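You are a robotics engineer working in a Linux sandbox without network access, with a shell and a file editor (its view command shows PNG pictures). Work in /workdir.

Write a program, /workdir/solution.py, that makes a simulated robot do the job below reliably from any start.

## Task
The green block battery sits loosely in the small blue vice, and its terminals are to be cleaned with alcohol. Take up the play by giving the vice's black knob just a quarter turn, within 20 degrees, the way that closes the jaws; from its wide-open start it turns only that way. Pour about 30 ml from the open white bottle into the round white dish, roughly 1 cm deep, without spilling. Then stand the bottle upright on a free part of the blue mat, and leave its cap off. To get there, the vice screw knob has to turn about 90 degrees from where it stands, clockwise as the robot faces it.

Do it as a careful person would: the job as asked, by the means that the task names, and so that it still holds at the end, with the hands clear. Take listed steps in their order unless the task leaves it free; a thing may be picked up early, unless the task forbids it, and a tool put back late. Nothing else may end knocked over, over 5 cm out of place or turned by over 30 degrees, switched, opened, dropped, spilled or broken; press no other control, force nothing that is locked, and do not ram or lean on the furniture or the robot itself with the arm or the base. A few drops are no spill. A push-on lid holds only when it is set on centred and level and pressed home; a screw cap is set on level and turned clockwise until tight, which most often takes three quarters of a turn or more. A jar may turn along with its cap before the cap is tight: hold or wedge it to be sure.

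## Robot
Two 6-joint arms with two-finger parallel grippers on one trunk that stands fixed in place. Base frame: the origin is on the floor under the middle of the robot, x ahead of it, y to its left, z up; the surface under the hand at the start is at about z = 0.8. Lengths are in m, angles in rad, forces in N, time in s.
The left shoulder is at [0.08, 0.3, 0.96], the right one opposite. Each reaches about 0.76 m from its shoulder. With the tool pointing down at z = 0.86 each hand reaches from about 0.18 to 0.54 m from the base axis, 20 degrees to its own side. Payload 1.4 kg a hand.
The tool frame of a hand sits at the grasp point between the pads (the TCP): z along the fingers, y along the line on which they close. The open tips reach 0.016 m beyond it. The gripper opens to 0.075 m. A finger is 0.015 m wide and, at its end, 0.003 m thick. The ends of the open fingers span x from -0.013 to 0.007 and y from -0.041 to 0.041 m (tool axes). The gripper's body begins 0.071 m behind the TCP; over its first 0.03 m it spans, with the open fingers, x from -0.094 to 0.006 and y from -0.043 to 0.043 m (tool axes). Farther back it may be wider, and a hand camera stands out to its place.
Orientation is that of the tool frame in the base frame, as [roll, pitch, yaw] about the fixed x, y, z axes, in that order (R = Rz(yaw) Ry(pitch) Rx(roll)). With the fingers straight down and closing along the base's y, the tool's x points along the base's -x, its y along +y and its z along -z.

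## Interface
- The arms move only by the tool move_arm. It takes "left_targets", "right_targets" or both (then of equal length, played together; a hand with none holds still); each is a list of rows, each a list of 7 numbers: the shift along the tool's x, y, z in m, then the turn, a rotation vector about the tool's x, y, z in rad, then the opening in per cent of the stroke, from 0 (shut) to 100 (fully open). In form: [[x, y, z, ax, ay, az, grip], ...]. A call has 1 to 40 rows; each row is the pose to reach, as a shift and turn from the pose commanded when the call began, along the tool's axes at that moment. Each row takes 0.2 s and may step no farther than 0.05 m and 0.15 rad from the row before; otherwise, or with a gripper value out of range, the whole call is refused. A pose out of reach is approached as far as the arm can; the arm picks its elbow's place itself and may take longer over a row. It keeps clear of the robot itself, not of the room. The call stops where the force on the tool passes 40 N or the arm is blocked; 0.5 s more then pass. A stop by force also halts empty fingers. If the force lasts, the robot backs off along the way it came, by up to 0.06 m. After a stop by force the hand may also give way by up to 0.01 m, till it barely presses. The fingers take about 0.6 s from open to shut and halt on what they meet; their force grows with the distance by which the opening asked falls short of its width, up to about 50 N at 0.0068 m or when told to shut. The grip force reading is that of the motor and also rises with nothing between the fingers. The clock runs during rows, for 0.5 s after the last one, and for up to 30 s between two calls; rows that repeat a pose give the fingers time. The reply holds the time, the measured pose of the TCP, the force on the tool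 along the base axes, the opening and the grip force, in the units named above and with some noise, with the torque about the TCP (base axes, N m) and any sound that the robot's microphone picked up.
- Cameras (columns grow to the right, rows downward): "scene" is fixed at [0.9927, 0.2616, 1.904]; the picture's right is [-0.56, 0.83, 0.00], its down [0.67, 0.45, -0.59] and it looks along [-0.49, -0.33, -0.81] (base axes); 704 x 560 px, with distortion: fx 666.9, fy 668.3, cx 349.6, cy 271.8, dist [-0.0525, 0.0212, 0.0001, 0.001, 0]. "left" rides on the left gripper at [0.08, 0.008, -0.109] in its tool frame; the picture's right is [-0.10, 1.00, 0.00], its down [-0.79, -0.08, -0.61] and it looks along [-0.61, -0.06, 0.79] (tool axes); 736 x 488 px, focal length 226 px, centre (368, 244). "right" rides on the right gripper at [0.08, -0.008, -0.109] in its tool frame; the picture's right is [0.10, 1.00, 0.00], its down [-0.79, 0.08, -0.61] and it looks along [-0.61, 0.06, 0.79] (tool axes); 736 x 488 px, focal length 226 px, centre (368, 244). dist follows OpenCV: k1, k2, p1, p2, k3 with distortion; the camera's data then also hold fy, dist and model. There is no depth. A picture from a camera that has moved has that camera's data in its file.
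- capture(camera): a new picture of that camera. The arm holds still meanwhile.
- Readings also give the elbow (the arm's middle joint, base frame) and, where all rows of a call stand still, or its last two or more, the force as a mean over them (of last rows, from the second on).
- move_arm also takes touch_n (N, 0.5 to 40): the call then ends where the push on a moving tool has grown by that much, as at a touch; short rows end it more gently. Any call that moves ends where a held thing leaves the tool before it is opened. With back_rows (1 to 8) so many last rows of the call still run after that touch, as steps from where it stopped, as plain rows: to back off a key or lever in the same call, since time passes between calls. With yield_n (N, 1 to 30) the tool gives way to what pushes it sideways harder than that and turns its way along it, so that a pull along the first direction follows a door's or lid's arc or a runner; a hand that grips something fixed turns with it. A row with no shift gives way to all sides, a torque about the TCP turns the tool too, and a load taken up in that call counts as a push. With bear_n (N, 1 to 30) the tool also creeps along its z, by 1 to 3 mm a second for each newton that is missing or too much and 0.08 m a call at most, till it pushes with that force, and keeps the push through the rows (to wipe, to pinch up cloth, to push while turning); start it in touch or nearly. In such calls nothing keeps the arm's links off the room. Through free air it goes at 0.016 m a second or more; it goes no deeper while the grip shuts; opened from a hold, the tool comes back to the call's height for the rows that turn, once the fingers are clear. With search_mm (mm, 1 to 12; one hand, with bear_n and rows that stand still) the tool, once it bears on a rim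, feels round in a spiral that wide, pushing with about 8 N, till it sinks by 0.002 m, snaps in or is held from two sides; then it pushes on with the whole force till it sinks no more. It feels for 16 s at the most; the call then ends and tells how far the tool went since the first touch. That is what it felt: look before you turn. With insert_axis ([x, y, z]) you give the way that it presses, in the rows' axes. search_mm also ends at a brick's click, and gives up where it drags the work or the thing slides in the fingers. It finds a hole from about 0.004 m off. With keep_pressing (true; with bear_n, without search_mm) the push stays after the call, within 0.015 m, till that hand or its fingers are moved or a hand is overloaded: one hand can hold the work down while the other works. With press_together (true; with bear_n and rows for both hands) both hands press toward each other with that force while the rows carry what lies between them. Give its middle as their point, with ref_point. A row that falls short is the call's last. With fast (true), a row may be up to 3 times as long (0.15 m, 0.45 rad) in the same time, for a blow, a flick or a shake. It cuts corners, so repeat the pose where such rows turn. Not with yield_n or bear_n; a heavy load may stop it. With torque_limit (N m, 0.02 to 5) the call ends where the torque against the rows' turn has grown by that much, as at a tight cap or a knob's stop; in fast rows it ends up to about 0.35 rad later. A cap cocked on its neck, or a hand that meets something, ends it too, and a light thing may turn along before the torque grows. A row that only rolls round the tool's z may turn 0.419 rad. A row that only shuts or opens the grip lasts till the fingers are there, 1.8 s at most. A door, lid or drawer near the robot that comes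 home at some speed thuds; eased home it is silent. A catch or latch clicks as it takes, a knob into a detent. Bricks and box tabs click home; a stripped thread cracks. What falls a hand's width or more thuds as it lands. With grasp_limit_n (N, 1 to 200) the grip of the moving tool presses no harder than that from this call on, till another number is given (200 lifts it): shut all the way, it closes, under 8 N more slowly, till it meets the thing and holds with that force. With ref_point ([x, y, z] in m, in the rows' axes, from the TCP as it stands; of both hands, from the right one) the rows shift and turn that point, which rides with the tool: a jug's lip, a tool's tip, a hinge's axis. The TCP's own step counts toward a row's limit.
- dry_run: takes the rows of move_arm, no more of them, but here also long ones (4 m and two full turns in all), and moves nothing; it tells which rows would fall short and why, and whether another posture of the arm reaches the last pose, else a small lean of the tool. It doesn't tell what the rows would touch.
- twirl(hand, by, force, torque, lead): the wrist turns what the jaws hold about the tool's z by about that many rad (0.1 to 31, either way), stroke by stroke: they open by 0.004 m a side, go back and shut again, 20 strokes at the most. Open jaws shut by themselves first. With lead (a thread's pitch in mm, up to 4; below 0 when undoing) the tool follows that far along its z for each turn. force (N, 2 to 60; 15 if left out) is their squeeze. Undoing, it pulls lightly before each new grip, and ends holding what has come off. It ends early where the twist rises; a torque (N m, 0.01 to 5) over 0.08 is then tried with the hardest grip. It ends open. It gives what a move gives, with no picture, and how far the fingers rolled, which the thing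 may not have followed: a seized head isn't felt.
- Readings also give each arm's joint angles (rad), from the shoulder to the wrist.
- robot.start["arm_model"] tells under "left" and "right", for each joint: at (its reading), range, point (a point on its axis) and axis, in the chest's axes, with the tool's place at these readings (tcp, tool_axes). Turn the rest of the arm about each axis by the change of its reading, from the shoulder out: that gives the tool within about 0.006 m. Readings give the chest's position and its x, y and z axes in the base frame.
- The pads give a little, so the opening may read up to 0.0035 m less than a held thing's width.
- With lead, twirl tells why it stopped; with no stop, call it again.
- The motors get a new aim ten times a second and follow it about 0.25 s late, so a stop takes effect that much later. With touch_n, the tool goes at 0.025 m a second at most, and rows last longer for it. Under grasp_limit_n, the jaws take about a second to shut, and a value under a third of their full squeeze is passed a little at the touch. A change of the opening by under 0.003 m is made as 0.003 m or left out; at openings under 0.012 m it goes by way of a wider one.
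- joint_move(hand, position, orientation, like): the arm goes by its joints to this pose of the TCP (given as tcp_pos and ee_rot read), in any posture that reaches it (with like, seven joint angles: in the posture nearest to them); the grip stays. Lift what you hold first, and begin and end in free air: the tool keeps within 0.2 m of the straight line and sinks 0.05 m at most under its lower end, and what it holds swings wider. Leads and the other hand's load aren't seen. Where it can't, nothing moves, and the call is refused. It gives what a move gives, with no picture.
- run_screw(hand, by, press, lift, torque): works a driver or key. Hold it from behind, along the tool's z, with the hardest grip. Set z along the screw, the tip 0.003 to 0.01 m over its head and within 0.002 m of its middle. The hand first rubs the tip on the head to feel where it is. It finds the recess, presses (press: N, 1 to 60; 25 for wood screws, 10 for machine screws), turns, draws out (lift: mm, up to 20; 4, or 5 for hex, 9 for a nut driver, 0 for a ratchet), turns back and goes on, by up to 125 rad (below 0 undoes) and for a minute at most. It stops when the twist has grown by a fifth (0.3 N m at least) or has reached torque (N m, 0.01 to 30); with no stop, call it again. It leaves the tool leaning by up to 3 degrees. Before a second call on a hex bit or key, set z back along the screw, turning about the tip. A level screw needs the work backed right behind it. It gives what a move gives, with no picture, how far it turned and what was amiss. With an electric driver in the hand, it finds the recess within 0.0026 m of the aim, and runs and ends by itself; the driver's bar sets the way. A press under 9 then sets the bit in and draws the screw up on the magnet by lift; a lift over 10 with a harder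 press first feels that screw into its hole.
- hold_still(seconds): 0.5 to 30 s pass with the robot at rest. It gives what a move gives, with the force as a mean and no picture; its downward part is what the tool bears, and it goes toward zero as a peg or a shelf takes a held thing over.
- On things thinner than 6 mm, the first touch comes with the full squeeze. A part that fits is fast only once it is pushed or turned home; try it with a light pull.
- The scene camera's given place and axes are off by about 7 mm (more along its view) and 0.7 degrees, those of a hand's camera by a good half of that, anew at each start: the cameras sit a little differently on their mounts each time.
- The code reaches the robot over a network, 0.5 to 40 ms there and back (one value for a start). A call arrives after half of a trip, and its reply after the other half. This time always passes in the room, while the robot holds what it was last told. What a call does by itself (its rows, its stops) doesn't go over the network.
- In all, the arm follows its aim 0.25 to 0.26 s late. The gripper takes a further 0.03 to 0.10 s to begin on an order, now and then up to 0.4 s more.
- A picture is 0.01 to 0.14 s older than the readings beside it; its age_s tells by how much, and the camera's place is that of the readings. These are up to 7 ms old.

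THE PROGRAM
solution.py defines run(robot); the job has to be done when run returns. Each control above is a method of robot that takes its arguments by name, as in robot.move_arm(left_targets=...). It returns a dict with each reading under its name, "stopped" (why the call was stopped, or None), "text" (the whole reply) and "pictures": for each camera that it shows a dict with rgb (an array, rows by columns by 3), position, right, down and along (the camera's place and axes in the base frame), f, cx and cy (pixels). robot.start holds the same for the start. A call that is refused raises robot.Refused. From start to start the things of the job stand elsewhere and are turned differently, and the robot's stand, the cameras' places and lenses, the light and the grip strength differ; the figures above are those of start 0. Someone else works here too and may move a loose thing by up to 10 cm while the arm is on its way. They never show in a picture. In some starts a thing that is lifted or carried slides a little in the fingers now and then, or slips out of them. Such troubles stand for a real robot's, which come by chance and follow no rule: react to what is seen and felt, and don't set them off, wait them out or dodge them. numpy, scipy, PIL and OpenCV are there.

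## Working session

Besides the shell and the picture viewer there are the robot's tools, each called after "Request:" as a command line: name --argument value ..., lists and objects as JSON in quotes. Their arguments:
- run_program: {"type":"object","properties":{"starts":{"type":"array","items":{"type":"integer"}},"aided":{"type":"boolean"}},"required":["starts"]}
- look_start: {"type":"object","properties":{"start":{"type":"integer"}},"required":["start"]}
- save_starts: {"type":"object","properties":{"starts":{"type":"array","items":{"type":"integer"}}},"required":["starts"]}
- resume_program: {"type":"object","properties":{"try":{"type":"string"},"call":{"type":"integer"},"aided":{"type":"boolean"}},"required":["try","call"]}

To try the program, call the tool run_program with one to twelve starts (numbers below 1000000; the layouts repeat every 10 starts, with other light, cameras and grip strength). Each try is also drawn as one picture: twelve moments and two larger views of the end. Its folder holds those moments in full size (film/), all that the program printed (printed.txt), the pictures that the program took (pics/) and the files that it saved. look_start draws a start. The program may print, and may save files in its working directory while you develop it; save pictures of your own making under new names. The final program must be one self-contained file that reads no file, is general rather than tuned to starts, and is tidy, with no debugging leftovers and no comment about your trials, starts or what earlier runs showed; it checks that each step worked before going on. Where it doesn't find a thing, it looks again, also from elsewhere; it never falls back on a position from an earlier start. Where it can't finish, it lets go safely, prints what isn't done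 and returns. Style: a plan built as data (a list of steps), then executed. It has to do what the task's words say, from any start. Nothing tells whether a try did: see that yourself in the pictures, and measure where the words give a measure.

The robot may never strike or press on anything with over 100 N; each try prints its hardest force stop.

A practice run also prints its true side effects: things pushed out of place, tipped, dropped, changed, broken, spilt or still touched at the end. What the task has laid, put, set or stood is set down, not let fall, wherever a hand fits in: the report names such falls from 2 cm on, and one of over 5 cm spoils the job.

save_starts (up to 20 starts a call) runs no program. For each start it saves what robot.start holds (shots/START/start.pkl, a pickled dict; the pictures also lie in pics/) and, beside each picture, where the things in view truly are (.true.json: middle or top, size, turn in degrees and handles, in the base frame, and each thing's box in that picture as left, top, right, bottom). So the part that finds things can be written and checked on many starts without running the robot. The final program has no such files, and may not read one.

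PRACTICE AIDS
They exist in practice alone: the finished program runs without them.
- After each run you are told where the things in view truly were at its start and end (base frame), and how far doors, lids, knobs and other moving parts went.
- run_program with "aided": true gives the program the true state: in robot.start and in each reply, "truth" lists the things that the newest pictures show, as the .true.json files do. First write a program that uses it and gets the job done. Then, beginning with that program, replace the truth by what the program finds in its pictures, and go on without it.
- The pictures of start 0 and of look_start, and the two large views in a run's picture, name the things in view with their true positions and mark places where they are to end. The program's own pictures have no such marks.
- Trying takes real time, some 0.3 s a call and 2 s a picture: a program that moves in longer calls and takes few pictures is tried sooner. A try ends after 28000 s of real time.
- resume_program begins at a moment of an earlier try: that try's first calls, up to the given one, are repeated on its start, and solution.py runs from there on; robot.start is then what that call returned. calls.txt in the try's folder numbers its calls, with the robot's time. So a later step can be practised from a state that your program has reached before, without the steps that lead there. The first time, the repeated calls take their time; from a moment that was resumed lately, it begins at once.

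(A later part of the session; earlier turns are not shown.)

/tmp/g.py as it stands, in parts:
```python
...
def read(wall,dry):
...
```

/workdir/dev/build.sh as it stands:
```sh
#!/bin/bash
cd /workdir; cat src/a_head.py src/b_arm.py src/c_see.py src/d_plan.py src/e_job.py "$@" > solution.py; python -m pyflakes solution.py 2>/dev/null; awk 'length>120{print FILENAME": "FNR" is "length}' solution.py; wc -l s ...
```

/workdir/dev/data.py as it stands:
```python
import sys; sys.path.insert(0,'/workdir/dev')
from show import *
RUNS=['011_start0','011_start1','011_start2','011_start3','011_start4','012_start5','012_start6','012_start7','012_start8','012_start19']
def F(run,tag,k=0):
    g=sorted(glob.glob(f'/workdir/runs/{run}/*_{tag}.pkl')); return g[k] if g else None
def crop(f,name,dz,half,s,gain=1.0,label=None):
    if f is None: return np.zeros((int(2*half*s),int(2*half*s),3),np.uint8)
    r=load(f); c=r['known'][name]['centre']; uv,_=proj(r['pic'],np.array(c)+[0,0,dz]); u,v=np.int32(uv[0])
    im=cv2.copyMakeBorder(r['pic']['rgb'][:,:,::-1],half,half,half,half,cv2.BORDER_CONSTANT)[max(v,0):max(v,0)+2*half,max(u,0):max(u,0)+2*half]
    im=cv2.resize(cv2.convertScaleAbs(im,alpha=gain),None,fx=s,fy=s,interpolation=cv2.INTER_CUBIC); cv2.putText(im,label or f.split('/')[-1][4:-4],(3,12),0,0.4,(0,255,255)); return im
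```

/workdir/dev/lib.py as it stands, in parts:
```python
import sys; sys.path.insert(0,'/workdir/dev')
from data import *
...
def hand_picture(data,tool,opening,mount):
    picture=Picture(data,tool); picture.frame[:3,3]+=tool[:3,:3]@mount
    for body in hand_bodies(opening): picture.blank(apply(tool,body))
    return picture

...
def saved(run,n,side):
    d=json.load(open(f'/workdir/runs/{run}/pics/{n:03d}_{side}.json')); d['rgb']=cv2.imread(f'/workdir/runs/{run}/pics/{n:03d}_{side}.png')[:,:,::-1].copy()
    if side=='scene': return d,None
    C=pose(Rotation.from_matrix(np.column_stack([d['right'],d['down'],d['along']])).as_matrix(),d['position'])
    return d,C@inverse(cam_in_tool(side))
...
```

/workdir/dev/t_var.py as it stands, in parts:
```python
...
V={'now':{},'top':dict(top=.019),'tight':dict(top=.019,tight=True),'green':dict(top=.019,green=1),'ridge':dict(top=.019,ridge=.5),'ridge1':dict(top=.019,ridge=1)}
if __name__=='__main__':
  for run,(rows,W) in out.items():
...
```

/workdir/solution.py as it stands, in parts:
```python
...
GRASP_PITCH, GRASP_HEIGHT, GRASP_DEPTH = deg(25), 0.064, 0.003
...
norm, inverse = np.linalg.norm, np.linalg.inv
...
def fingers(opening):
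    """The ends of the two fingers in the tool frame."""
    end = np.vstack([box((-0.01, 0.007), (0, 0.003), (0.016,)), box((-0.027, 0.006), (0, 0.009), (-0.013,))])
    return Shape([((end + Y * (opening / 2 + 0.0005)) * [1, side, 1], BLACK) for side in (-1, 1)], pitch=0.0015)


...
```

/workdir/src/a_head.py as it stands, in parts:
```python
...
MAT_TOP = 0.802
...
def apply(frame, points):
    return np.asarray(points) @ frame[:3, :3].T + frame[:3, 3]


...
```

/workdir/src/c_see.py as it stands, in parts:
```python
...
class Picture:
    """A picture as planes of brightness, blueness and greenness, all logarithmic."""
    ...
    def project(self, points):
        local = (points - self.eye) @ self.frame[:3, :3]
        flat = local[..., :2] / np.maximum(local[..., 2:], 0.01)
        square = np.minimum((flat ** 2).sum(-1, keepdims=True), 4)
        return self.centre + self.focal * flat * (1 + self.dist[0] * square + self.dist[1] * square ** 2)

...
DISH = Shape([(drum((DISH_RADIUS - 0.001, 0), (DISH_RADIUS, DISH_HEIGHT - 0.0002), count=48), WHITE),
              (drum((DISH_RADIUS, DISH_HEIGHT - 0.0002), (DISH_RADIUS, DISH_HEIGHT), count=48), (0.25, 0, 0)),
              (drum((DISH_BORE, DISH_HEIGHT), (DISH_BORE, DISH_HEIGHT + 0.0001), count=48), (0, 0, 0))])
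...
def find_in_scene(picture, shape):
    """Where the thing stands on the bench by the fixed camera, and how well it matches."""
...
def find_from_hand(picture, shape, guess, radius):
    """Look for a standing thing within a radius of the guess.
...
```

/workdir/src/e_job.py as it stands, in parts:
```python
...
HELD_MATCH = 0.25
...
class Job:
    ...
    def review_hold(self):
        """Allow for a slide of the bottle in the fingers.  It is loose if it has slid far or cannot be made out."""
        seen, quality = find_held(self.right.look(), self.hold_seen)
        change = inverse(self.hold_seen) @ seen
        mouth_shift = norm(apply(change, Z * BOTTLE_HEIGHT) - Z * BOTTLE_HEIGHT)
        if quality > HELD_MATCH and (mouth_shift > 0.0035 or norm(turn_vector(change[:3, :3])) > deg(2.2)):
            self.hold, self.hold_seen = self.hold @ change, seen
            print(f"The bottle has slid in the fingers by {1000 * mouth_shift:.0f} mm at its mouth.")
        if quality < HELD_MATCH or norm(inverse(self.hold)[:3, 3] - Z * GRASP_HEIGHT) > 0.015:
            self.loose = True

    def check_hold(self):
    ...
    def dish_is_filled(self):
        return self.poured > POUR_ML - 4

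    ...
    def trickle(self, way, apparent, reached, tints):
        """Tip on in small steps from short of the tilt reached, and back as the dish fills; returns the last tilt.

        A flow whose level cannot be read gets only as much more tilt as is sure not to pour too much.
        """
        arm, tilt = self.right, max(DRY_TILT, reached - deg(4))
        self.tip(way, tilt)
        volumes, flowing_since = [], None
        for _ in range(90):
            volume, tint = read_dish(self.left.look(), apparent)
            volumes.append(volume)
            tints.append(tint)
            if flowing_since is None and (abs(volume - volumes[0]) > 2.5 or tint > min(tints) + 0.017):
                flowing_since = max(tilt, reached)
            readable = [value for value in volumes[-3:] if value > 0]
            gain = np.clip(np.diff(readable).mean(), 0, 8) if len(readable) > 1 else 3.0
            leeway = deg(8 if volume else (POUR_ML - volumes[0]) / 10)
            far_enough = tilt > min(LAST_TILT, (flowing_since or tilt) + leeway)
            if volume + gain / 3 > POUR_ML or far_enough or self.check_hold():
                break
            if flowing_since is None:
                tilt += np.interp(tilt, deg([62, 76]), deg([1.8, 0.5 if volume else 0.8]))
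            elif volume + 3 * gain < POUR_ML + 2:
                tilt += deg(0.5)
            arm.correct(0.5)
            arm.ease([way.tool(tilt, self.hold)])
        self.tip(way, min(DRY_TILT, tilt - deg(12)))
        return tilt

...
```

```bash
cd /workdir; python - <<'E'
def sub(f,a,b):
    s=open(f).read(); assert s.count(a)==1,(f,a,s.count(a)); open(f,'w').write(s.replace(a,b))
sub('src/e_job.py','''        if quality < HELD_MATCH or norm(inverse(self.hold)[:3, 3] - Z * GRASP_HEIGHT) > 0.022:
            self.loose = True
''','''        far = 0.024 if self.dish_is_filled() else 0.015
        if quality < HELD_MATCH or norm(inverse(self.hold)[:3, 3] - Z * GRASP_HEIGHT) > far:
            self.loose = True
''')
sub('src/e_job.py','''        """Allow for a slide of the bottle in the fingers.  It is loose if it has slid far or cannot be made out."""
''','''        """Allow for a slide of the bottle in the fingers.

        It is loose if it cannot be made out or has slid far; tipping needs a better hold than carrying.
        """
''')
sub('src/e_job.py','''        A flow whose level cannot be read gets only as much more tilt as is sure not to pour too much.
''','''        The flow shows first in the floor's tint, which is added to tints.  While the level cannot be read,
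        a flow gets only as much more tilt as is sure not to pour too much.
''')
E
dev/build.sh; python -m pyflakes solution.py; python - <<'E'
import re,ast
s=open('/workdir/solution.py').read()
t=ast.parse(s)
names=set()
for n in ast.walk(t):
    if isinstance(n,(ast.FunctionDef,ast.ClassDef)): names.add(n.name)
for n in t.body:
    if isinstance(n,ast.Assign):
        for x in ast.walk(n.targets[0]):
            if isinstance(x,ast.Name): names.add(x.id)
    if isinstance(n,(ast.Import,ast.ImportFrom)):
        for a in n.names: names.add(a.asname or a.name)
print([n for n in names if len(re.findall(r'\b'+n+r'\b',s))<2])
attrs=set(re.findall(r'self\.(\w+)',s)); print([a for a in attrs if len(re.findall(r'\.'+a+r'\b|def '+a+r'\b',s))<2])
print(re.findall(r'(?i).*(?:trial|start \d|earlier run|debug|todo|open\().*',s))
E
cp solution.py dev/final_candidate1.py
```

```text
1345 solution.py
['run']
[]
[]
Traceback (most recent call last):
  File "<stdin>", line 3, in <module>
  File "<stdin>", line 2, in sub
AssertionError: ('src/e_job.py', '        if quality < HELD_MATCH or norm(inverse(self.hold)[:3, 3] - Z * GRASP_HEIGHT) > 0.022:\n            self.loose = True\n', 0)
python3.13: No module named pyflakes
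```

```bash
cd /workdir; python - <<'E'
def sub(f,a,b):
    s=open(f).read(); assert s.count(a)==1,(f,a,s.count(a)); open(f,'w').write(s.replace(a,b))
sub('src/e_job.py','''        if quality < HELD_MATCH or norm(inverse(self.hold)[:3, 3] - Z * GRASP_HEIGHT) > 0.015:
            self.loose = True
''','''        far = 0.024 if self.dish_is_filled() else 0.015
        if quality < HELD_MATCH or norm(inverse(self.hold)[:3, 3] - Z * GRASP_HEIGHT) > far:
            self.loose = True
''')
sub('src/e_job.py','''        """Allow for a slide of the bottle in the fingers.  It is loose if it has slid far or cannot be made out."""
''','''        """Allow for a slide of the bottle in the fingers.

        It is loose if it cannot be made out or has slid far; tipping needs a better hold than carrying.
        """
''')
sub('src/e_job.py','''        A flow whose level cannot be read gets only as much more tilt as is sure not to pour too much.
''','''        The flow shows first in the floor's tint, which is added to tints.  While the level cannot be read,
        a flow gets only as much more tilt as is sure not to pour too much.
''')
E
cat > dev/check.py <<'E'
import re,ast,symtable,builtins
s=open('/workdir/solution.py').read(); t=ast.parse(s)
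top=symtable.symtable(s,'s','exec'); G={x.get_name() for x in top.get_symbols() if x.is_assigned() or x.is_imported() or x.is_namespace()}
def walk(tb):
    for x in tb.get_symbols():
        if x.is_global() and x.is_referenced() and x.get_name() not in G and not hasattr(builtins,x.get_name()): print('undefined',x.get_name(),tb.get_name())
        if tb.get_type()=='function' and x.is_local() and not x.is_referenced() and x.get_name() not in('_','self','.0') and not any(x.get_name() in [y.get_name() for y in c.get_symbols()] for c in tb.get_children()): print('unused',x.get_name(),tb.get_name())
    for c in tb.get_children(): walk(c)
walk(top)
print([n for n in G if len(re.findall(r'\b'+n+r'\b',s))<2])
attrs=set(re.findall(r'self\.(\w+)',s)); print([a for a in attrs if len(re.findall(r'\.'+a+r'\b|def '+a+r'\b',s))<2])
defs=re.findall(r'def (\w+)',s); print([d for d in defs if len(re.findall(r'\b'+d+r'\b',s))<2])
print(re.findall(r'(?i).*(?:trial|start \d|earlier run|debug|todo|open\().*',s))
E
dev/build.sh; python dev/check.py; cp solution.py dev/final_candidate1.py; sed -n '/^class Job/,$p' solution.py | sed -n '150,260p'
```

```text
1350 solution.py
unused elbow balls
unused wrist balls
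unused spin_back ease
unused count drum
unused opening fingers
unused end fingers
unused opening hand_bodies
unused pixels slopes_of
unused yaws find_from_hand
unused away read_dish
unused hold choose_pour
unused but posts
unused way tip
['run']
[]
['run']
[]
        if not self.bottle_is_gripped():
            raise Trouble("the bottle has left the fingers")
        hold, was_loose = self.hold, self.loose
        self.review_hold()
        if self.loose and not was_loose:
            raise Trouble("the bottle has come loose in the fingers")
        return self.hold is not hold

    def carry(self, tool):
        """Take the upright bottle to above that tool pose, no higher than the things on the way demand."""
        arm, hold, posts = self.right, self.hold, self.bench.posts()
        for lift in np.arange(CARRY_HEIGHT, 0.12, 0.01):
            start, end = (nudged(at, Z * (TABLE + lift - (at @ hold)[2, 3])) for at in (righted(arm.goal, hold), tool))
            path = [arm.chain.drawn_in(start)]
            path += between(path[0], end, 0.015, 0.08)
            if min(room(loaded_balls(step, hold), posts) for step in path) > 0.008:
                break
        for first in range(0, len(path), 7):
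            arm.follow([nudged(step, Z * self.height_error) for step in path[first:first + 7]], 0.015, rows=4)
            self.check_hold()

    def set_down(self, tool):
        """Lower the bottle until the arm lags by far more than friction explains, let go and back away."""
        arm = self.right
        tool = nudged(tool, Z * self.height_error)
        arm.move(nudged(tool, Z * 0.03), step=0.01, near=0.005)
        for height in np.arange(0.025, -0.056, -0.005):
            before = arm.pose[2, 3]
            arm.ease([nudged(tool, Z * height)])
            push = arm.pose[2, 3] - arm.goal[2, 3]
            if push > 0.027 and before - arm.pose[2, 3] < 0.0015:
                break
        arm.ease([nudged(arm.goal, Z * (push - 0.007))])
        if abs(arm.pose[2, 3] - tool[2, 3]) > 0.022:
            raise Trouble("the bottle does not come to rest where it should")
        self.hold = None
        arm.grip(STROKE)
        arm.move(nudged(tool, 0.03 * Z - 0.07 * level(azimuth_of(tool[:3, 2]))), near=0.01, step=0.012)
        arm.park()

    # ------------------------------------------------------------ pouring

    def dish_is_filled(self):
        return self.poured > POUR_ML - 4

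    def pour(self):
        """Tip the bottle over the dish while the left hand's camera watches the level."""
        bench = self.bench
        way, view = choose_pour(self.right, self.left, bench.place("dish"), self.hold, bench.posts(but="dish"))
        self.carry(way.tool(0, self.hold))
        self.left.opening = 0
        self.left.travel(view)
        apparent = bench.confirm(self.left, "dish", within=0.025).apparent
        way.centre = self.dish_by_right_hand()
        try:
            self.aim(way, apparent)
            reached, tints = DRY_TILT, []
            for _ in range(8):
                reached = max(reached, self.trickle(way, apparent, reached, tints))
                self.poured = np.median([self.settled_volume(apparent) for _ in range(3)])
                if self.dish_is_filled() or reached > LAST_TILT:
                    break
        finally:
            if self.bottle_is_gripped():
                self.tip(way, 0)
        if not self.dish_is_filled():
            raise Trouble(f"only {self.poured:.0f} ml have come out")
        print(f"The dish holds about {self.poured:.0f} ml.")
        self.left.park()

    def dish_by_right_hand(self):
        """The dish's middle in the right arm's readings: as its own camera sees it, else as the left one did."""
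        dish = self.bench.place("dish")
        sighting = find_from_hand(self.right.look(), DISH, dish, 0.025)
        if sighting.quality > 0.45 and spacing(sighting.place, dish) < 0.025:
            return sighting.place[:3, 3]
        return dish[:3, 3] + Z * self.height_error

    def tip(self, way, tilt):
        """Go along the way of pouring from the present tilt to that one."""
        now = np.arccos(np.clip((self.right.goal @ self.hold)[2, 2], -1, 1))
        tilts = np.linspace(now, tilt, int(abs(tilt - now) / deg(5.5)) + 2)[1:]
        self.right.follow([way.tool(step, self.hold) for step in tilts], swing=0.12, rows=4)

    def aim(self, way, apparent):
        """Tip the bottle half way, and shift the way by what the watching camera sees the mouth to be off."""
        to_picture = apparent @ inverse(pose(np.eye(3), way.centre))
        for tilt in (AIM_TILT / 2, AIM_TILT):
            read_dish(self.left.look(), apparent)
            self.tip(way, tilt)
            self.check_hold()
        self.right.settle()
        error, quality = find_mouth(self.left.look(), to_picture @ self.right.pose @ self.hold)
        if quality > 0.3 and norm(error) < 0.03:
            way.centre -= error

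    def trickle(self, way, apparent, reached, tints):
        """Tip on in small steps from short of the tilt reached, and back as the dish fills; returns the last tilt.

        The flow shows first in the floor's tint, which is added to tints.  While the level cannot be read,
        a flow gets only as much more tilt as is sure not to pour too much.
        """
        arm, tilt = self.right, max(DRY_TILT, reached - deg(4))
        self.tip(way, tilt)
        volumes, flowing_since = [], None
        for _ in range(90):
            volume, tint = read_dish(self.left.look(), apparent)
            volumes.append(volume)
            tints.append(tint)
            if flowing_since is None and (abs(volume - volumes[0]) > 2.5 or tint > min(tints) + 0.017):
                flowing_since = max(tilt, reached)
```

Request:
run_program --starts '[7410,8521,9632,1743,2854]'

```text
start 7410: the program ran to its end; ended at 212 s after 257 calls; force stops 0; side effects: none; picture: runs/037_start7410/film.png
truly, at the start (base frame, m): vice screw knob middle [0.439, 0.15, 0.828], turned to -0.0 degrees (shut 0.0, open 2340.0); alcohol bottle middle [0.401, -0.18, 0.866], turned 140.0 degrees; solvent dish middle [0.534, -0.135, 0.815], turned 117.0 degrees; blue bench mat middle [0.775, -0.33, 0.801], turned -90.0 degrees; lid middle [0.55, -0.25, 0.808], turned -90.0 degrees; vice jaw middle [0.505, 0.15, 0.833], slid to 0.0 (shut 0.0, open 0.026); small vice middle [0.51, 0.15, 0.826], turned -90.0 degrees; block battery middle [0.528, 0.152, 0.834], turned 107.0 degrees; curved tweezers middle [0.623, -0.266, 0.803], turned -90.0 degrees; tweezers leaf middle [0.623, -0.266, 0.807], turned to 5.0 degrees (shut 5.0, open 0.0); thin heat-shrink sleeve middle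 [0.638, -0.352, 0.803], turned -70.0 degrees; wide heat-shrink sleeve middle [0.634, -0.422, 0.805], turned -80.0 degrees; wide heat-shrink sleeve middle [0.618, -0.46, 0.805], turned -25.0 degrees; processor chip middle [0.7, -0.342, 0.811], turned -90.0 degrees; bus buffer chip middle [0.729, -0.28, 0.811], turned -90.0 degrees; video chip middle [0.709, -0.178, 0.811], turned -90.0 degrees
truly, at the end (base frame, m): vice screw knob middle [0.439, 0.151, 0.828], turned to 91.8 degrees (shut 0.0, open 2340.0); alcohol bottle middle [0.658, -0.088, 0.868], turned 72.0 degrees; solvent dish middle [0.534, -0.135, 0.815], turned 117.0 degrees; blue bench mat middle [0.775, -0.33, 0.801], turned -90.0 degrees; wide heat-shrink sleeve middle [0.618, -0.46, 0.805], turned -25.0 degrees
truly, parts that move: vice screw knob turns from 0 (shut) to 2340 (open) degrees: -0 at the start, -0 to 91.8 on the way, 91.8 at the end; vice jaw slides from 0 (shut) to 26 (open) mm: 0 at the start, 0 to 1 on the way, 1 at the end; tweezers leaf turns from 5 (shut) to 0 (open) degrees: 5 at the start, 5 to 5 on the way, 5 at the end; phase trimmer wheel turns from -130 (shut) to 130 (open) degrees: -0 at the start, -0 to -0 on the way, -0 at the end; hue trimmer wheel turns from -130 (shut) to 130 (open) degrees: -0 at the start, -0 to -0 on the way, -0 at the end; upright blue capacitor turns from 0 (shut) to 68 (open) degrees: -0 at the start, -0 to -0 on the way, -0 at the end; board power switch slides from 0 (shut) to 6 (open) mm: 0 at the start, 0 to 0 on the way, 0 at the end
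The knob is turned by 90 degrees.
The dish holds about 28 ml.
The bottle stands on the mat.
The job is done.

start 8521: the program ran to its end; ended at 185 s after 229 calls; force stops 0; side effects: none; picture: runs/037_start8521/film.png
truly, at the start (base frame, m): vice screw knob middle [0.439, 0.25, 0.828], turned to -0.0 degrees (shut 0.0, open 2340.0); alcohol bottle middle [0.438, -0.049, 0.866], turned 83.0 degrees; solvent dish middle [0.384, 0.11, 0.815], turned 68.0 degrees; blue bench mat middle [0.775, -0.23, 0.801], turned -90.0 degrees; vice jaw middle [0.505, 0.25, 0.833], slid to 0.0 (shut 0.0, open 0.026); small vice middle [0.51, 0.25, 0.826], turned -90.0 degrees; block battery middle [0.528, 0.252, 0.834], turned 107.0 degrees; lid middle [0.55, -0.15, 0.808], turned -90.0 degrees; wide heat-shrink sleeve middle [0.618, -0.36, 0.805], turned -25.0 degrees; wide heat-shrink sleeve middle [0.634, -0.322, 0.805], turned -80.0 degrees; thin heat-shrink sleeve middle [0.638, -0.252, 0.803], turned -70.0 degrees; curved tweezers middle [0.623, -0.166, 0.803], turned -90.0 degrees; tweezers leaf middle [0.623, -0.166, 0.807], turned to 5.0 degrees (shut 5.0, open 0.0); solid-core audio wire middle [0.681, -0.372, 0.803], turned -90.0 degrees; processor chip middle [0.7, -0.242, 0.811], turned -90.0 degrees; board power switch middle [0.712, -0.294, 0.816], slid to 0.0 (shut 0.0, open 0.006)
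truly, at the end (base frame, m): vice screw knob middle [0.439, 0.251, 0.828], turned to 90.2 degrees (shut 0.0, open 2340.0); alcohol bottle middle [0.653, 0.011, 0.868], turned 75.0 degrees; solvent dish middle [0.384, 0.11, 0.815], turned 68.0 degrees; blue bench mat middle [0.775, -0.23, 0.801], turned -90.0 degrees; vice jaw middle [0.506, 0.25, 0.833], slid to 0.001 (shut 0.0, open 0.026); block battery middle [0.528, 0.252, 0.834], turned -145.0 degrees; small vice middle [0.51, 0.25, 0.826], turned -90.0 degrees
truly, parts that move: vice screw knob turns from 0 (shut) to 2340 (open) degrees: -0 at the start, -0 to 90.2 on the way, 90.2 at the end; vice jaw slides from 0 (shut) to 26 (open) mm: 0 at the start, 0 to 1 on the way, 1 at the end; tweezers leaf turns from 5 (shut) to 0 (open) degrees: 5 at the start, 5 to 5 on the way, 5 at the end; board power switch slides from 0 (shut) to 6 (open) mm: 0 at the start, 0 to 0 on the way, 0 at the end; reset button slides from 0 (shut) to 2 (open) mm: -0 at the start, -0 to -0 on the way, -0 at the end; phase trimmer wheel turns from -130 (shut) to 130 (open) degrees: -0 at the start, -0 to -0 on the way, -0 at the end; upright blue capacitor turns from 0 (shut) to 68 (open) degrees: -0 at the start, -0 to -0 on the way, -0 at the end; hue trimmer wheel turns from -130 (shut) to 130 (open) degrees: -0 at the start, -0 to -0 on the way, -0 at the end
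The knob is turned by 90 degrees.
The dish holds about 28 ml.
The bottle stands on the mat.
The job is done.

start 9632: the program ran to its end; ended at 194 s after 246 calls; force stops 0; side effects: none; picture: runs/037_start9632/film.png
truly, at the start (base frame, m): vice screw knob middle [0.439, 0.2, 0.828], turned to -0.0 degrees (shut 0.0, open 2340.0); alcohol bottle middle [0.422, -0.197, 0.866], turned 75.0 degrees; solvent dish middle [0.403, 0.083, 0.815], turned -134.0 degrees; blue bench mat middle [0.775, -0.28, 0.801], turned -90.0 degrees; vice jaw middle [0.505, 0.2, 0.833], slid to 0.0 (shut 0.0, open 0.026); small vice middle [0.51, 0.2, 0.826], turned -90.0 degrees; block battery middle [0.528, 0.202, 0.834], turned 107.0 degrees; lid middle [0.55, -0.2, 0.808], turned -90.0 degrees; curved tweezers middle [0.623, -0.216, 0.803], turned -90.0 degrees; tweezers leaf middle [0.623, -0.216, 0.807], turned to 5.0 degrees (shut 5.0, open 0.0); thin heat-shrink sleeve middle [0.638, -0.302, 0.803], turned -70.0 degrees; wide heat-shrink sleeve middle [0.618, -0.41, 0.805], turned -25.0 degrees; wide heat-shrink sleeve middle [0.634, -0.372, 0.805], turned -80.0 degrees; processor chip middle [0.7, -0.292, 0.811], turned -90.0 degrees; board power switch middle [0.712, -0.344, 0.816], slid to 0.0 (shut 0.0, open 0.006); bus buffer chip middle [0.729, -0.23, 0.811], turned -90.0 degrees
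truly, at the end (base frame, m): vice screw knob middle [0.439, 0.201, 0.828], turned to 93.3 degrees (shut 0.0, open 2340.0); alcohol bottle middle [0.692, -0.025, 0.868], turned 43.0 degrees; solvent dish middle [0.403, 0.083, 0.815], turned -134.0 degrees; blue bench mat middle [0.775, -0.28, 0.801], turned -90.0 degrees; wide heat-shrink sleeve middle [0.618, -0.41, 0.805], turned -25.0 degrees; vice jaw middle [0.506, 0.2, 0.833], slid to 0.001 (shut 0.0, open 0.026)
truly, parts that move: vice screw knob turns from 0 (shut) to 2340 (open) degrees: -0 at the start, -0 to 93.3 on the way, 93.3 at the end; vice jaw slides from 0 (shut) to 26 (open) mm: 0 at the start, 0 to 1 on the way, 1 at the end; tweezers leaf turns from 5 (shut) to 0 (open) degrees: 5 at the start, 5 to 5 on the way, 5 at the end; board power switch slides from 0 (shut) to 6 (open) mm: 0 at the start, 0 to 0 on the way, 0 at the end; phase trimmer wheel turns from -130 (shut) to 130 (open) degrees: -0 at the start, -0 to -0 on the way, -0 at the end; hue trimmer wheel turns from -130 (shut) to 130 (open) degrees: -0 at the start, -0 to -0 on the way, -0 at the end; upright blue capacitor turns from 0 (shut) to 68 (open) degrees: -0 at the start, -0 to -0 on the way, -0 at the end
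The knob is turned by 90 degrees.
The dish holds about 28 ml.
The bottle has slid in the fingers by 4 mm at its mouth.
The bottle stands on the mat.
The job is done.

start 1743: the program ran to its end; ended at 203 s after 273 calls; force stops 0; side effects: none; picture: runs/037_start1743/film.png
truly, at the start (base frame, m): vice screw knob middle [0.389, 0.25, 0.828], turned to -0.0 degrees (shut 0.0, open 2340.0); alcohol bottle middle [0.402, 0.013, 0.866], turned -172.0 degrees; solvent dish middle [0.479, 0.134, 0.815], turned 37.0 degrees; blue bench mat middle [0.725, -0.23, 0.801], turned -90.0 degrees; vice jaw middle [0.455, 0.25, 0.833], slid to 0.0 (shut 0.0, open 0.026); block battery middle [0.478, 0.252, 0.834], turned 107.0 degrees; small vice middle [0.46, 0.25, 0.826], turned -90.0 degrees; lid middle [0.5, -0.15, 0.808], turned -90.0 degrees; wide heat-shrink sleeve middle [0.568, -0.36, 0.805], turned -25.0 degrees; wide heat-shrink sleeve middle [0.584, -0.322, 0.805], turned -80.0 degrees; thin heat-shrink sleeve middle [0.588, -0.252, 0.803], turned -70.0 degrees; curved tweezers middle [0.573, -0.166, 0.803], turned -90.0 degrees; tweezers leaf middle [0.573, -0.166, 0.807], turned to 5.0 degrees (shut 5.0, open 0.0); solid-core audio wire middle [0.631, -0.372, 0.803], turned -90.0 degrees; processor chip middle [0.65, -0.242, 0.811], turned -90.0 degrees; board power switch middle [0.662, -0.294, 0.816], slid to 0.0 (shut 0.0, open 0.006)
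truly, at the end (base frame, m): vice screw knob middle [0.389, 0.251, 0.828], turned to 90.3 degrees (shut 0.0, open 2340.0); alcohol bottle middle [0.614, 0.021, 0.868], turned 164.0 degrees; solvent dish middle [0.479, 0.134, 0.815], turned 37.0 degrees; blue bench mat middle [0.725, -0.23, 0.801], turned -90.0 degrees; vice jaw middle [0.456, 0.25, 0.833], slid to 0.001 (shut 0.0, open 0.026); block battery middle [0.478, 0.252, 0.834], turned -146.0 degrees; small vice middle [0.46, 0.25, 0.826], turned -90.0 degrees; wide heat-shrink sleeve middle [0.568, -0.36, 0.805], turned -25.0 degrees; test cartridge middle [0.596, -0.49, 0.809], turned -90.0 degrees; wide heat-shrink sleeve middle [0.584, -0.322, 0.805], turned -80.0 degrees; thin heat-shrink sleeve middle [0.566, -0.282, 0.803], turned -125.0 degrees
truly, parts that move: vice screw knob turns from 0 (shut) to 2340 (open) degrees: -0 at the start, -0 to 90.3 on the way, 90.3 at the end; vice jaw slides from 0 (shut) to 26 (open) mm: 0 at the start, 0 to 1 on the way, 1 at the end; tweezers leaf turns from 5 (shut) to 0 (open) degrees: 5 at the start, 5 to 5 on the way, 5 at the end; board power switch slides from 0 (shut) to 6 (open) mm: 0 at the start, 0 to 0 on the way, 0 at the end; reset button slides from 0 (shut) to 2 (open) mm: -0 at the start, -0 to -0 on the way, -0 at the end; phase trimmer wheel turns from -130 (shut) to 130 (open) degrees: -0 at the start, -0 to -0 on the way, -0 at the end; upright blue capacitor turns from 0 (shut) to 68 (open) degrees: -0 at the start, -0 to -0 on the way, -0 at the end; hue trimmer wheel turns from -130 (shut) to 130 (open) degrees: -0 at the start, -0 to -0 on the way, -0 at the end
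The knob is turned by 90 degrees.
The dish holds about 26 ml.
The bottle stands on the mat.
The job is done.

start 2854: the program ran to its end; ended at 217 s after 255 calls; force stops 0; side effects: none; picture: runs/037_start2854/film.png
truly, at the start (base frame, m): vice screw knob middle [0.489, 0.25, 0.828], turned to -0.0 degrees (shut 0.0, open 2340.0); alcohol bottle middle [0.576, -0.038, 0.866], turned 135.0 degrees; solvent dish middle [0.448, 0.076, 0.815], turned 106.0 degrees; blue bench mat middle [0.825, -0.23, 0.801], turned -90.0 degrees; vice jaw middle [0.555, 0.25, 0.833], slid to 0.0 (shut 0.0, open 0.026); small vice middle [0.56, 0.25, 0.826], turned -90.0 degrees; block battery middle [0.578, 0.252, 0.834], turned 107.0 degrees; lid middle [0.6, -0.15, 0.808], turned -90.0 degrees; wide heat-shrink sleeve middle [0.668, -0.36, 0.805], turned -25.0 degrees; wide heat-shrink sleeve middle [0.684, -0.322, 0.805], turned -80.0 degrees; curved tweezers middle [0.673, -0.166, 0.803], turned -90.0 degrees; tweezers leaf middle [0.673, -0.166, 0.807], turned to 5.0 degrees (shut 5.0, open 0.0); solid-core audio wire middle [0.731, -0.372, 0.803], turned -90.0 degrees; processor chip middle [0.75, -0.242, 0.811], turned -90.0 degrees; test cartridge middle [0.696, -0.49, 0.809], turned -90.0 degrees; flux brush middle [0.709, 0.145, 0.807], turned -28.0 degrees
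truly, at the end (base frame, m): vice screw knob middle [0.489, 0.251, 0.828], turned to 91.8 degrees (shut 0.0, open 2340.0); alcohol bottle middle [0.68, -0.065, 0.868], turned 128.0 degrees; solvent dish middle [0.448, 0.076, 0.815], turned 106.0 degrees; blue bench mat middle [0.825, -0.23, 0.801], turned -90.0 degrees
truly, parts that move: vice screw knob turns from 0 (shut) to 2340 (open) degrees: -0 at the start, -0 to 91.8 on the way, 91.8 at the end; vice jaw slides from 0 (shut) to 26 (open) mm: 0 at the start, 0 to 1 on the way, 1 at the end; tweezers leaf turns from 5 (shut) to 0 (open) degrees: 5 at the start, 5 to 5 on the way, 5 at the end; phase trimmer wheel turns from -130 (shut) to 130 (open) degrees: -0 at the start, -0 to -0 on the way, -0 at the end; hue trimmer wheel turns from -130 (shut) to 130 (open) degrees: -0 at the start, -0 to -0 on the way, -0 at the end; upright blue capacitor turns from 0 (shut) to 68 (open) degrees: -0 at the start, -0 to -0 on the way, -0 at the end
The knob is turned by 90 degrees.
The bottle has slid in the fingers by 4 mm at its mouth.
The dish holds about 28 ml.
The bottle has slid in the fingers by 6 mm at its mouth.
The bottle has slid in the fingers by 9 mm at its mouth.
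The bottle stands on the mat.
The job is done.
```

```bash
cd /workdir; ls runs/037_start1743/pics/*scene.png; cat > dev/top.py <<'E'
import sys; sys.path.insert(0,'/workdir/dev')
from lib import *
import glob
def top(run,n,x0=0.3,x1=0.85,y0=-0.55,y1=0.2,c=0.002):
    d,_=saved(run,n,'scene'); p=Picture(d)
    xs,ys=np.arange(x1,x0,-c),np.arange(y1,y0,-c)
    cells=np.dstack(np.meshgrid(xs,ys,MAT_TOP,indexing='ij'))
    im=cv2.remap(d['rgb'][:,:,::-1].copy(),p.project(cells).astype(np.float32),None,cv2.INTER_CUBIC)
    cv2.putText(im,f'{run[9:]} #{n}',(3,14),0,0.45,(0,0,255)); return im
if __name__=='__main__':
    rows=[]
    for run in sys.argv[1:]:
        ids=sorted(int(p.split('/')[-1].split('_')[0]) for p in glob.glob(f'runs/{run}/pics/*_scene.png'))
        rows.append(np.hstack([top(run,n) for n in (ids[:2]+ids[-2:])]))
    cv2.imwrite('/tmp/top.png',np.vstack(rows))
E
python dev/top.py 037_start1743 037_start9632 037_start2854
```

```text
runs/037_start1743/pics/000_scene.png
runs/037_start1743/pics/013_scene.png
runs/037_start1743/pics/270_scene.png
runs/037_start1743/pics/301_scene.png
```

View /tmp/top.png

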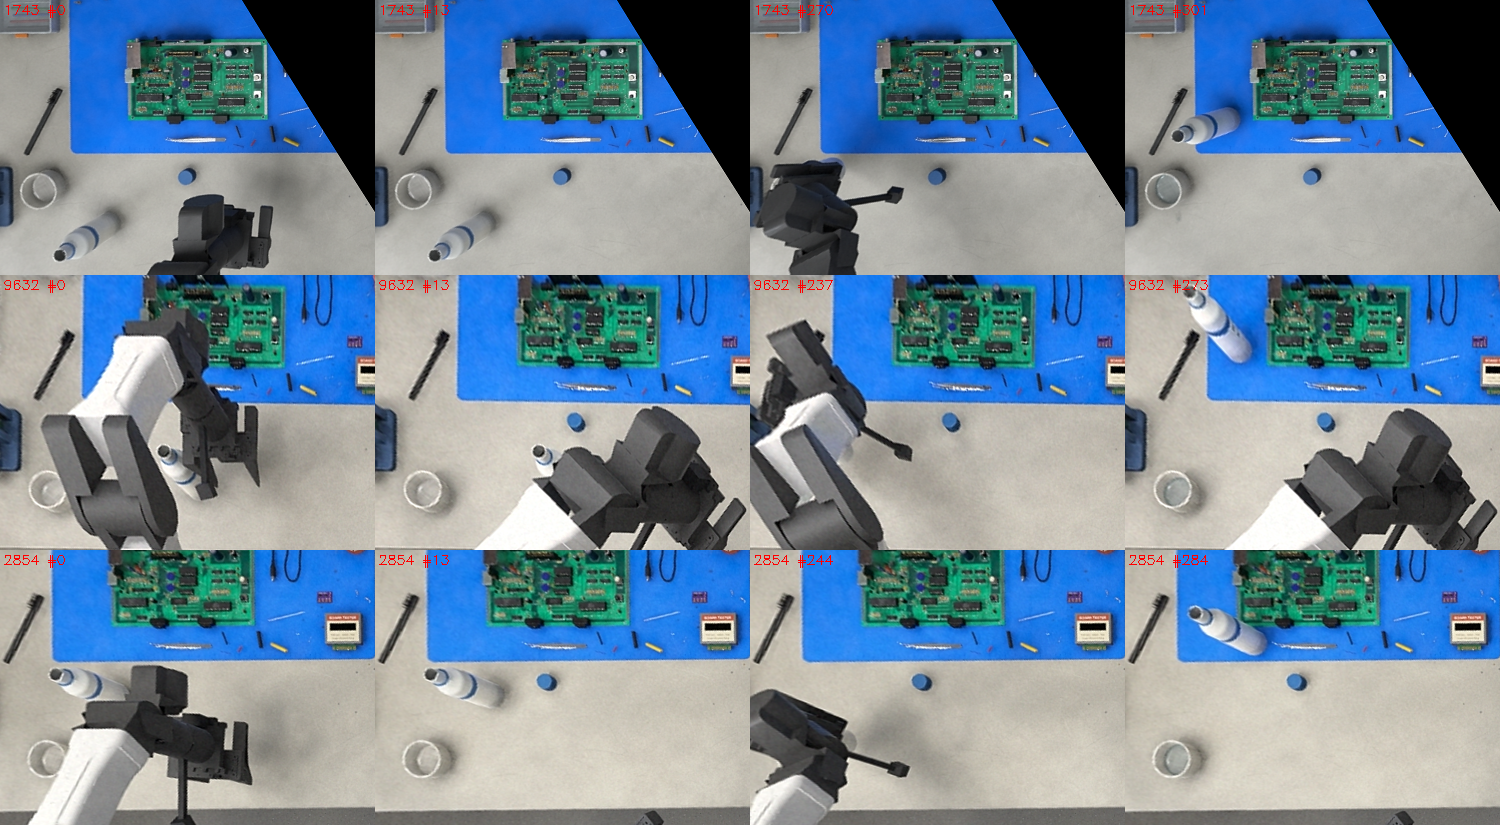

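Request:
run_program --starts '[3965,4076,5187,6298,7309]'

```text
start 3965: the program ran to its end; ended at 200 s after 240 calls; force stops 0; side effects: none; picture: runs/038_start3965/film.png
truly, at the start (base frame, m): vice screw knob middle [0.439, 0.2, 0.828], turned to -0.0 degrees (shut 0.0, open 2340.0); alcohol bottle middle [0.491, -0.148, 0.866], turned -167.0 degrees; solvent dish middle [0.461, 0.083, 0.815], turned -29.0 degrees; blue bench mat middle [0.775, -0.28, 0.801], turned -90.0 degrees; vice jaw middle [0.505, 0.2, 0.833], slid to 0.0 (shut 0.0, open 0.026); small vice middle [0.51, 0.2, 0.826], turned -90.0 degrees; block battery middle [0.528, 0.202, 0.834], turned 107.0 degrees; lid middle [0.55, -0.2, 0.808], turned -90.0 degrees; curved tweezers middle [0.623, -0.216, 0.803], turned -90.0 degrees; tweezers leaf middle [0.623, -0.216, 0.807], turned to 5.0 degrees (shut 5.0, open 0.0); thin heat-shrink sleeve middle [0.638, -0.302, 0.803], turned -70.0 degrees; wide heat-shrink sleeve middle [0.618, -0.41, 0.805], turned -25.0 degrees; wide heat-shrink sleeve middle [0.634, -0.372, 0.805], turned -80.0 degrees; processor chip middle [0.7, -0.292, 0.811], turned -90.0 degrees; solid-core audio wire middle [0.681, -0.422, 0.803], turned -90.0 degrees; board power switch middle [0.712, -0.344, 0.816], slid to 0.0 (shut 0.0, open 0.006)
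truly, at the end (base frame, m): vice screw knob middle [0.439, 0.201, 0.828], turned to 91.5 degrees (shut 0.0, open 2340.0); alcohol bottle middle [0.663, -0.033, 0.868], turned -158.0 degrees; solvent dish middle [0.461, 0.083, 0.815], turned -29.0 degrees; blue bench mat middle [0.775, -0.28, 0.801], turned -90.0 degrees
truly, parts that move: vice screw knob turns from 0 (shut) to 2340 (open) degrees: -0 at the start, -0 to 91.5 on the way, 91.5 at the end; vice jaw slides from 0 (shut) to 26 (open) mm: 0 at the start, 0 to 1 on the way, 1 at the end; tweezers leaf turns from 5 (shut) to 0 (open) degrees: 5 at the start, 5 to 5 on the way, 5 at the end; board power switch slides from 0 (shut) to 6 (open) mm: 0 at the start, 0 to 0 on the way, 0 at the end; phase trimmer wheel turns from -130 (shut) to 130 (open) degrees: -0 at the start, -0 to -0 on the way, -0 at the end; hue trimmer wheel turns from -130 (shut) to 130 (open) degrees: -0 at the start, -0 to -0 on the way, -0 at the end; upright blue capacitor turns from 0 (shut) to 68 (open) degrees: -0 at the start, -0 to -0 on the way, -0 at the end
The knob is turned by 90 degrees.
The dish holds about 27 ml.
The bottle stands on the mat.
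The job is done.

start 4076: the program ran to its end; ended at 186 s after 238 calls; force stops 0; side effects: none; picture: runs/038_start4076/film.png
truly, at the start (base frame, m): vice screw knob middle [0.439, 0.2, 0.828], turned to -0.0 degrees (shut 0.0, open 2340.0); alcohol bottle middle [0.423, -0.074, 0.866], turned 78.0 degrees; solvent dish middle [0.441, 0.074, 0.815], turned -166.0 degrees; blue bench mat middle [0.775, -0.28, 0.801], turned -90.0 degrees; vice jaw middle [0.505, 0.2, 0.833], slid to 0.0 (shut 0.0, open 0.026); small vice middle [0.51, 0.2, 0.826], turned -90.0 degrees; block battery middle [0.528, 0.202, 0.834], turned 107.0 degrees; lid middle [0.55, -0.2, 0.808], turned -90.0 degrees; curved tweezers middle [0.623, -0.216, 0.803], turned -90.0 degrees; tweezers leaf middle [0.623, -0.216, 0.807], turned to 5.0 degrees (shut 5.0, open 0.0); thin heat-shrink sleeve middle [0.638, -0.302, 0.803], turned -70.0 degrees; wide heat-shrink sleeve middle [0.618, -0.41, 0.805], turned -25.0 degrees; wide heat-shrink sleeve middle [0.634, -0.372, 0.805], turned -80.0 degrees; processor chip middle [0.7, -0.292, 0.811], turned -90.0 degrees; board power switch middle [0.712, -0.344, 0.816], slid to 0.0 (shut 0.0, open 0.006); bus buffer chip middle [0.729, -0.23, 0.811], turned -90.0 degrees
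truly, at the end (base frame, m): vice screw knob middle [0.439, 0.201, 0.828], turned to 92.7 degrees (shut 0.0, open 2340.0); alcohol bottle middle [0.661, -0.024, 0.868], turned 45.0 degrees; solvent dish middle [0.441, 0.074, 0.815], turned -166.0 degrees; blue bench mat middle [0.775, -0.28, 0.801], turned -90.0 degrees; vice jaw middle [0.506, 0.2, 0.833], slid to 0.001 (shut 0.0, open 0.026)
truly, parts that move: vice screw knob turns from 0 (shut) to 2340 (open) degrees: -0 at the start, -0 to 92.7 on the way, 92.7 at the end; vice jaw slides from 0 (shut) to 26 (open) mm: 0 at the start, 0 to 1 on the way, 1 at the end; tweezers leaf turns from 5 (shut) to 0 (open) degrees: 5 at the start, 5 to 5 on the way, 5 at the end; board power switch slides from 0 (shut) to 6 (open) mm: 0 at the start, 0 to 0 on the way, 0 at the end; phase trimmer wheel turns from -130 (shut) to 130 (open) degrees: -0 at the start, -0 to -0 on the way, -0 at the end; reset button slides from 0 (shut) to 2 (open) mm: -0 at the start, -0 to -0 on the way, -0 at the end; hue trimmer wheel turns from -130 (shut) to 130 (open) degrees: -0 at the start, -0 to -0 on the way, -0 at the end; upright blue capacitor turns from 0 (shut) to 68 (open) degrees: -0 at the start, -0 to -0 on the way, -0 at the end
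The knob is turned by 90 degrees.
The dish holds about 31 ml.
The bottle has slid in the fingers by 3 mm at its mouth.
The bottle stands on the mat.
The job is done.

start 5187: the program ran to its end; ended at 195 s after 246 calls; force stops 0; side effects: none; picture: runs/038_start5187/film.png
truly, at the start (base frame, m): vice screw knob middle [0.489, 0.25, 0.828], turned to -0.0 degrees (shut 0.0, open 2340.0); alcohol bottle middle [0.411, -0.004, 0.866], turned 3.0 degrees; solvent dish middle [0.524, 0.048, 0.815], turned -112.0 degrees; blue bench mat middle [0.825, -0.23, 0.801], turned -90.0 degrees; vice jaw middle [0.555, 0.25, 0.833], slid to 0.0 (shut 0.0, open 0.026); small vice middle [0.56, 0.25, 0.826], turned -90.0 degrees; block battery middle [0.578, 0.252, 0.834], turned 107.0 degrees; lid middle [0.6, -0.15, 0.808], turned -90.0 degrees; wide heat-shrink sleeve middle [0.668, -0.36, 0.805], turned -25.0 degrees; wide heat-shrink sleeve middle [0.684, -0.322, 0.805], turned -80.0 degrees; thin heat-shrink sleeve middle [0.688, -0.252, 0.803], turned -70.0 degrees; curved tweezers middle [0.673, -0.166, 0.803], turned -90.0 degrees; tweezers leaf middle [0.673, -0.166, 0.807], turned to 5.0 degrees (shut 5.0, open 0.0); solid-core audio wire middle [0.731, -0.372, 0.803], turned -90.0 degrees; processor chip middle [0.75, -0.242, 0.811], turned -90.0 degrees; test cartridge middle [0.696, -0.49, 0.809], turned -90.0 degrees
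truly, at the end (base frame, m): vice screw knob middle [0.489, 0.251, 0.828], turned to 93.2 degrees (shut 0.0, open 2340.0); alcohol bottle middle [0.695, 0.006, 0.868], turned -19.0 degrees; solvent dish middle [0.524, 0.048, 0.815], turned -112.0 degrees; blue bench mat middle [0.825, -0.23, 0.801], turned -90.0 degrees
truly, parts that move: vice screw knob turns from 0 (shut) to 2340 (open) degrees: -0 at the start, -0 to 93.2 on the way, 93.2 at the end; vice jaw slides from 0 (shut) to 26 (open) mm: 0 at the start, 0 to 1 on the way, 1 at the end; tweezers leaf turns from 5 (shut) to 0 (open) degrees: 5 at the start, 5 to 5 on the way, 5 at the end; board power switch slides from 0 (shut) to 6 (open) mm: 0 at the start, 0 to 0 on the way, 0 at the end; reset button slides from 0 (shut) to 2 (open) mm: -0 at the start, -0 to -0 on the way, -0 at the end; phase trimmer wheel turns from -130 (shut) to 130 (open) degrees: -0 at the start, -0 to -0 on the way, -0 at the end; upright blue capacitor turns from 0 (shut) to 68 (open) degrees: -0 at the start, -0 to -0 on the way, -0 at the end; hue trimmer wheel turns from -130 (shut) to 130 (open) degrees: -0 at the start, -0 to -0 on the way, -0 at the end
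The knob is turned by 90 degrees.
The dish holds about 29 ml.
The bottle stands on the mat.
The job is done.

start 6298: the program ran to its end; ended at 189 s after 237 calls; force stops 0; side effects: none; picture: runs/038_start6298/film.png
truly, at the start (base frame, m): vice screw knob middle [0.439, 0.25, 0.828], turned to -0.0 degrees (shut 0.0, open 2340.0); alcohol bottle middle [0.39, -0.118, 0.866], turned -145.0 degrees; solvent dish middle [0.441, 0.068, 0.815], turned -89.0 degrees; blue bench mat middle [0.775, -0.23, 0.801], turned -90.0 degrees; vice jaw middle [0.505, 0.25, 0.833], slid to 0.0 (shut 0.0, open 0.026); small vice middle [0.51, 0.25, 0.826], turned -90.0 degrees; block battery middle [0.528, 0.252, 0.834], turned 107.0 degrees; lid middle [0.55, -0.15, 0.808], turned -90.0 degrees; wide heat-shrink sleeve middle [0.618, -0.36, 0.805], turned -25.0 degrees; wide heat-shrink sleeve middle [0.634, -0.322, 0.805], turned -80.0 degrees; thin heat-shrink sleeve middle [0.638, -0.252, 0.803], turned -70.0 degrees; curved tweezers middle [0.623, -0.166, 0.803], turned -90.0 degrees; tweezers leaf middle [0.623, -0.166, 0.807], turned to 5.0 degrees (shut 5.0, open 0.0); solid-core audio wire middle [0.681, -0.372, 0.803], turned -90.0 degrees; processor chip middle [0.7, -0.242, 0.811], turned -90.0 degrees; board power switch middle [0.712, -0.294, 0.816], slid to 0.0 (shut 0.0, open 0.006)
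truly, at the end (base frame, m): vice screw knob middle [0.439, 0.251, 0.828], turned to 92.7 degrees (shut 0.0, open 2340.0); alcohol bottle middle [0.656, 0.021, 0.868], turned -179.0 degrees; solvent dish middle [0.441, 0.068, 0.815], turned -89.0 degrees; blue bench mat middle [0.775, -0.23, 0.801], turned -90.0 degrees; vice jaw middle [0.506, 0.251, 0.833], slid to 0.001 (shut 0.0, open 0.026); block battery middle [0.528, 0.252, 0.834], turned -148.0 degrees; small vice middle [0.51, 0.25, 0.826], turned -90.0 degrees
truly, parts that move: vice screw knob turns from 0 (shut) to 2340 (open) degrees: -0 at the start, -0 to 92.7 on the way, 92.7 at the end; vice jaw slides from 0 (shut) to 26 (open) mm: 0 at the start, 0 to 1 on the way, 1 at the end; tweezers leaf turns from 5 (shut) to 0 (open) degrees: 5 at the start, 5 to 5 on the way, 5 at the end; board power switch slides from 0 (shut) to 6 (open) mm: 0 at the start, 0 to 0 on the way, 0 at the end; reset button slides from 0 (shut) to 2 (open) mm: -0 at the start, -0 to -0 on the way, -0 at the end; phase trimmer wheel turns from -130 (shut) to 130 (open) degrees: -0 at the start, -0 to -0 on the way, -0 at the end; upright blue capacitor turns from 0 (shut) to 68 (open) degrees: -0 at the start, -0 to -0 on the way, -0 at the end; hue trimmer wheel turns from -130 (shut) to 130 (open) degrees: -0 at the start, -0 to -0 on the way, -0 at the end
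The knob is turned by 90 degrees.
The dish holds about 30 ml.
The bottle stands on the mat.
The job is done.

start 7309: the program ran to its end; ended at 197 s after 248 calls; force stops 0; side effects: none; picture: runs/038_start7309/film.png
truly, at the start (base frame, m): vice screw knob middle [0.439, 0.2, 0.828], turned to -0.0 degrees (shut 0.0, open 2340.0); alcohol bottle middle [0.379, -0.164, 0.866], turned 108.0 degrees; solvent dish middle [0.469, 0.064, 0.815], turned 91.0 degrees; blue bench mat middle [0.775, -0.28, 0.801], turned -90.0 degrees; vice jaw middle [0.505, 0.2, 0.833], slid to 0.0 (shut 0.0, open 0.026); small vice middle [0.51, 0.2, 0.826], turned -90.0 degrees; block battery middle [0.528, 0.202, 0.834], turned 107.0 degrees; lid middle [0.55, -0.2, 0.808], turned -90.0 degrees; curved tweezers middle [0.623, -0.216, 0.803], turned -90.0 degrees; tweezers leaf middle [0.623, -0.216, 0.807], turned to 5.0 degrees (shut 5.0, open 0.0); thin heat-shrink sleeve middle [0.638, -0.302, 0.803], turned -70.0 degrees; wide heat-shrink sleeve middle [0.618, -0.41, 0.805], turned -25.0 degrees; wide heat-shrink sleeve middle [0.634, -0.372, 0.805], turned -80.0 degrees; processor chip middle [0.7, -0.292, 0.811], turned -90.0 degrees; board power switch middle [0.712, -0.344, 0.816], slid to 0.0 (shut 0.0, open 0.006); bus buffer chip middle [0.729, -0.23, 0.811], turned -90.0 degrees
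truly, at the end (base frame, m): vice screw knob middle [0.439, 0.201, 0.828], turned to 92.1 degrees (shut 0.0, open 2340.0); alcohol bottle middle [0.686, -0.028, 0.868], turned 69.0 degrees; solvent dish middle [0.469, 0.064, 0.815], turned 91.0 degrees; blue bench mat middle [0.775, -0.28, 0.801], turned -90.0 degrees; wide heat-shrink sleeve middle [0.618, -0.41, 0.805], turned -25.0 degrees; vice jaw middle [0.506, 0.201, 0.833], slid to 0.001 (shut 0.0, open 0.026)
truly, parts that move: vice screw knob turns from 0 (shut) to 2340 (open) degrees: -0 at the start, -0 to 92.1 on the way, 92.1 at the end; vice jaw slides from 0 (shut) to 26 (open) mm: 0 at the start, 0 to 1 on the way, 1 at the end; tweezers leaf turns from 5 (shut) to 0 (open) degrees: 5 at the start, 5 to 5 on the way, 5 at the end; board power switch slides from 0 (shut) to 6 (open) mm: 0 at the start, 0 to 0 on the way, 0 at the end; phase trimmer wheel turns from -130 (shut) to 130 (open) degrees: -0 at the start, -0 to -0 on the way, -0 at the end; reset button slides from 0 (shut) to 2 (open) mm: -0 at the start, -0 to -0 on the way, -0 at the end; hue trimmer wheel turns from -130 (shut) to 130 (open) degrees: -0 at the start, -0 to -0 on the way, -0 at the end; upright blue capacitor turns from 0 (shut) to 68 (open) degrees: -0 at the start, -0 to -0 on the way, -0 at the end
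The knob is turned by 89 degrees.
The dish holds about 27 ml.
The bottle has slid in the fingers by 5 mm at its mouth.
The bottle stands on the mat.
The job is done.
```

```bash
cd /workdir; cat > dev/ends.py <<'E'
import sys; sys.path.insert(0,'/workdir/dev')
from top import *
tiles=[]
for run in sys.argv[1:]:
    last=lambda cam:max(int(p.split('/')[-1].split('_')[0]) for p in glob.glob(f'runs/{run}/pics/*_{cam}.png'))
    a=top(run,last('scene'),0.33,0.83,-0.27,0.23,0.00185)[:270,:270]
    d,T=saved(run,last('left'),'left'); p=hand_picture(d,T,0,np.zeros(3))
    place,_=find_in_scene(Picture(saved(run,last('scene'),'scene')[0]),DISH)
    s=find_from_hand(p,DISH,place,0.06); u,v=np.int32(p.project(apply(s.apparent,Z*0.02)))
    im=cv2.copyMakeBorder(d['rgb'][:,:,::-1].copy(),60,60,60,60,cv2.BORDER_CONSTANT)[v:v+120,u:u+120]
    im=cv2.resize(im,(270,270),interpolation=cv2.INTER_CUBIC)
    tiles.append(np.vstack([a,im]))
while len(tiles)%5: tiles.append(0*tiles[0])
cv2.imwrite('/tmp/top.png',np.vstack([np.hstack(tiles[i:i+5]) for i in range(0,len(tiles),5)]))
E
python dev/ends.py 037_start{7410,8521,9632,1743,2854} 038_start{3965,4076,5187,6298,7309}
```

```text
(no output)
```

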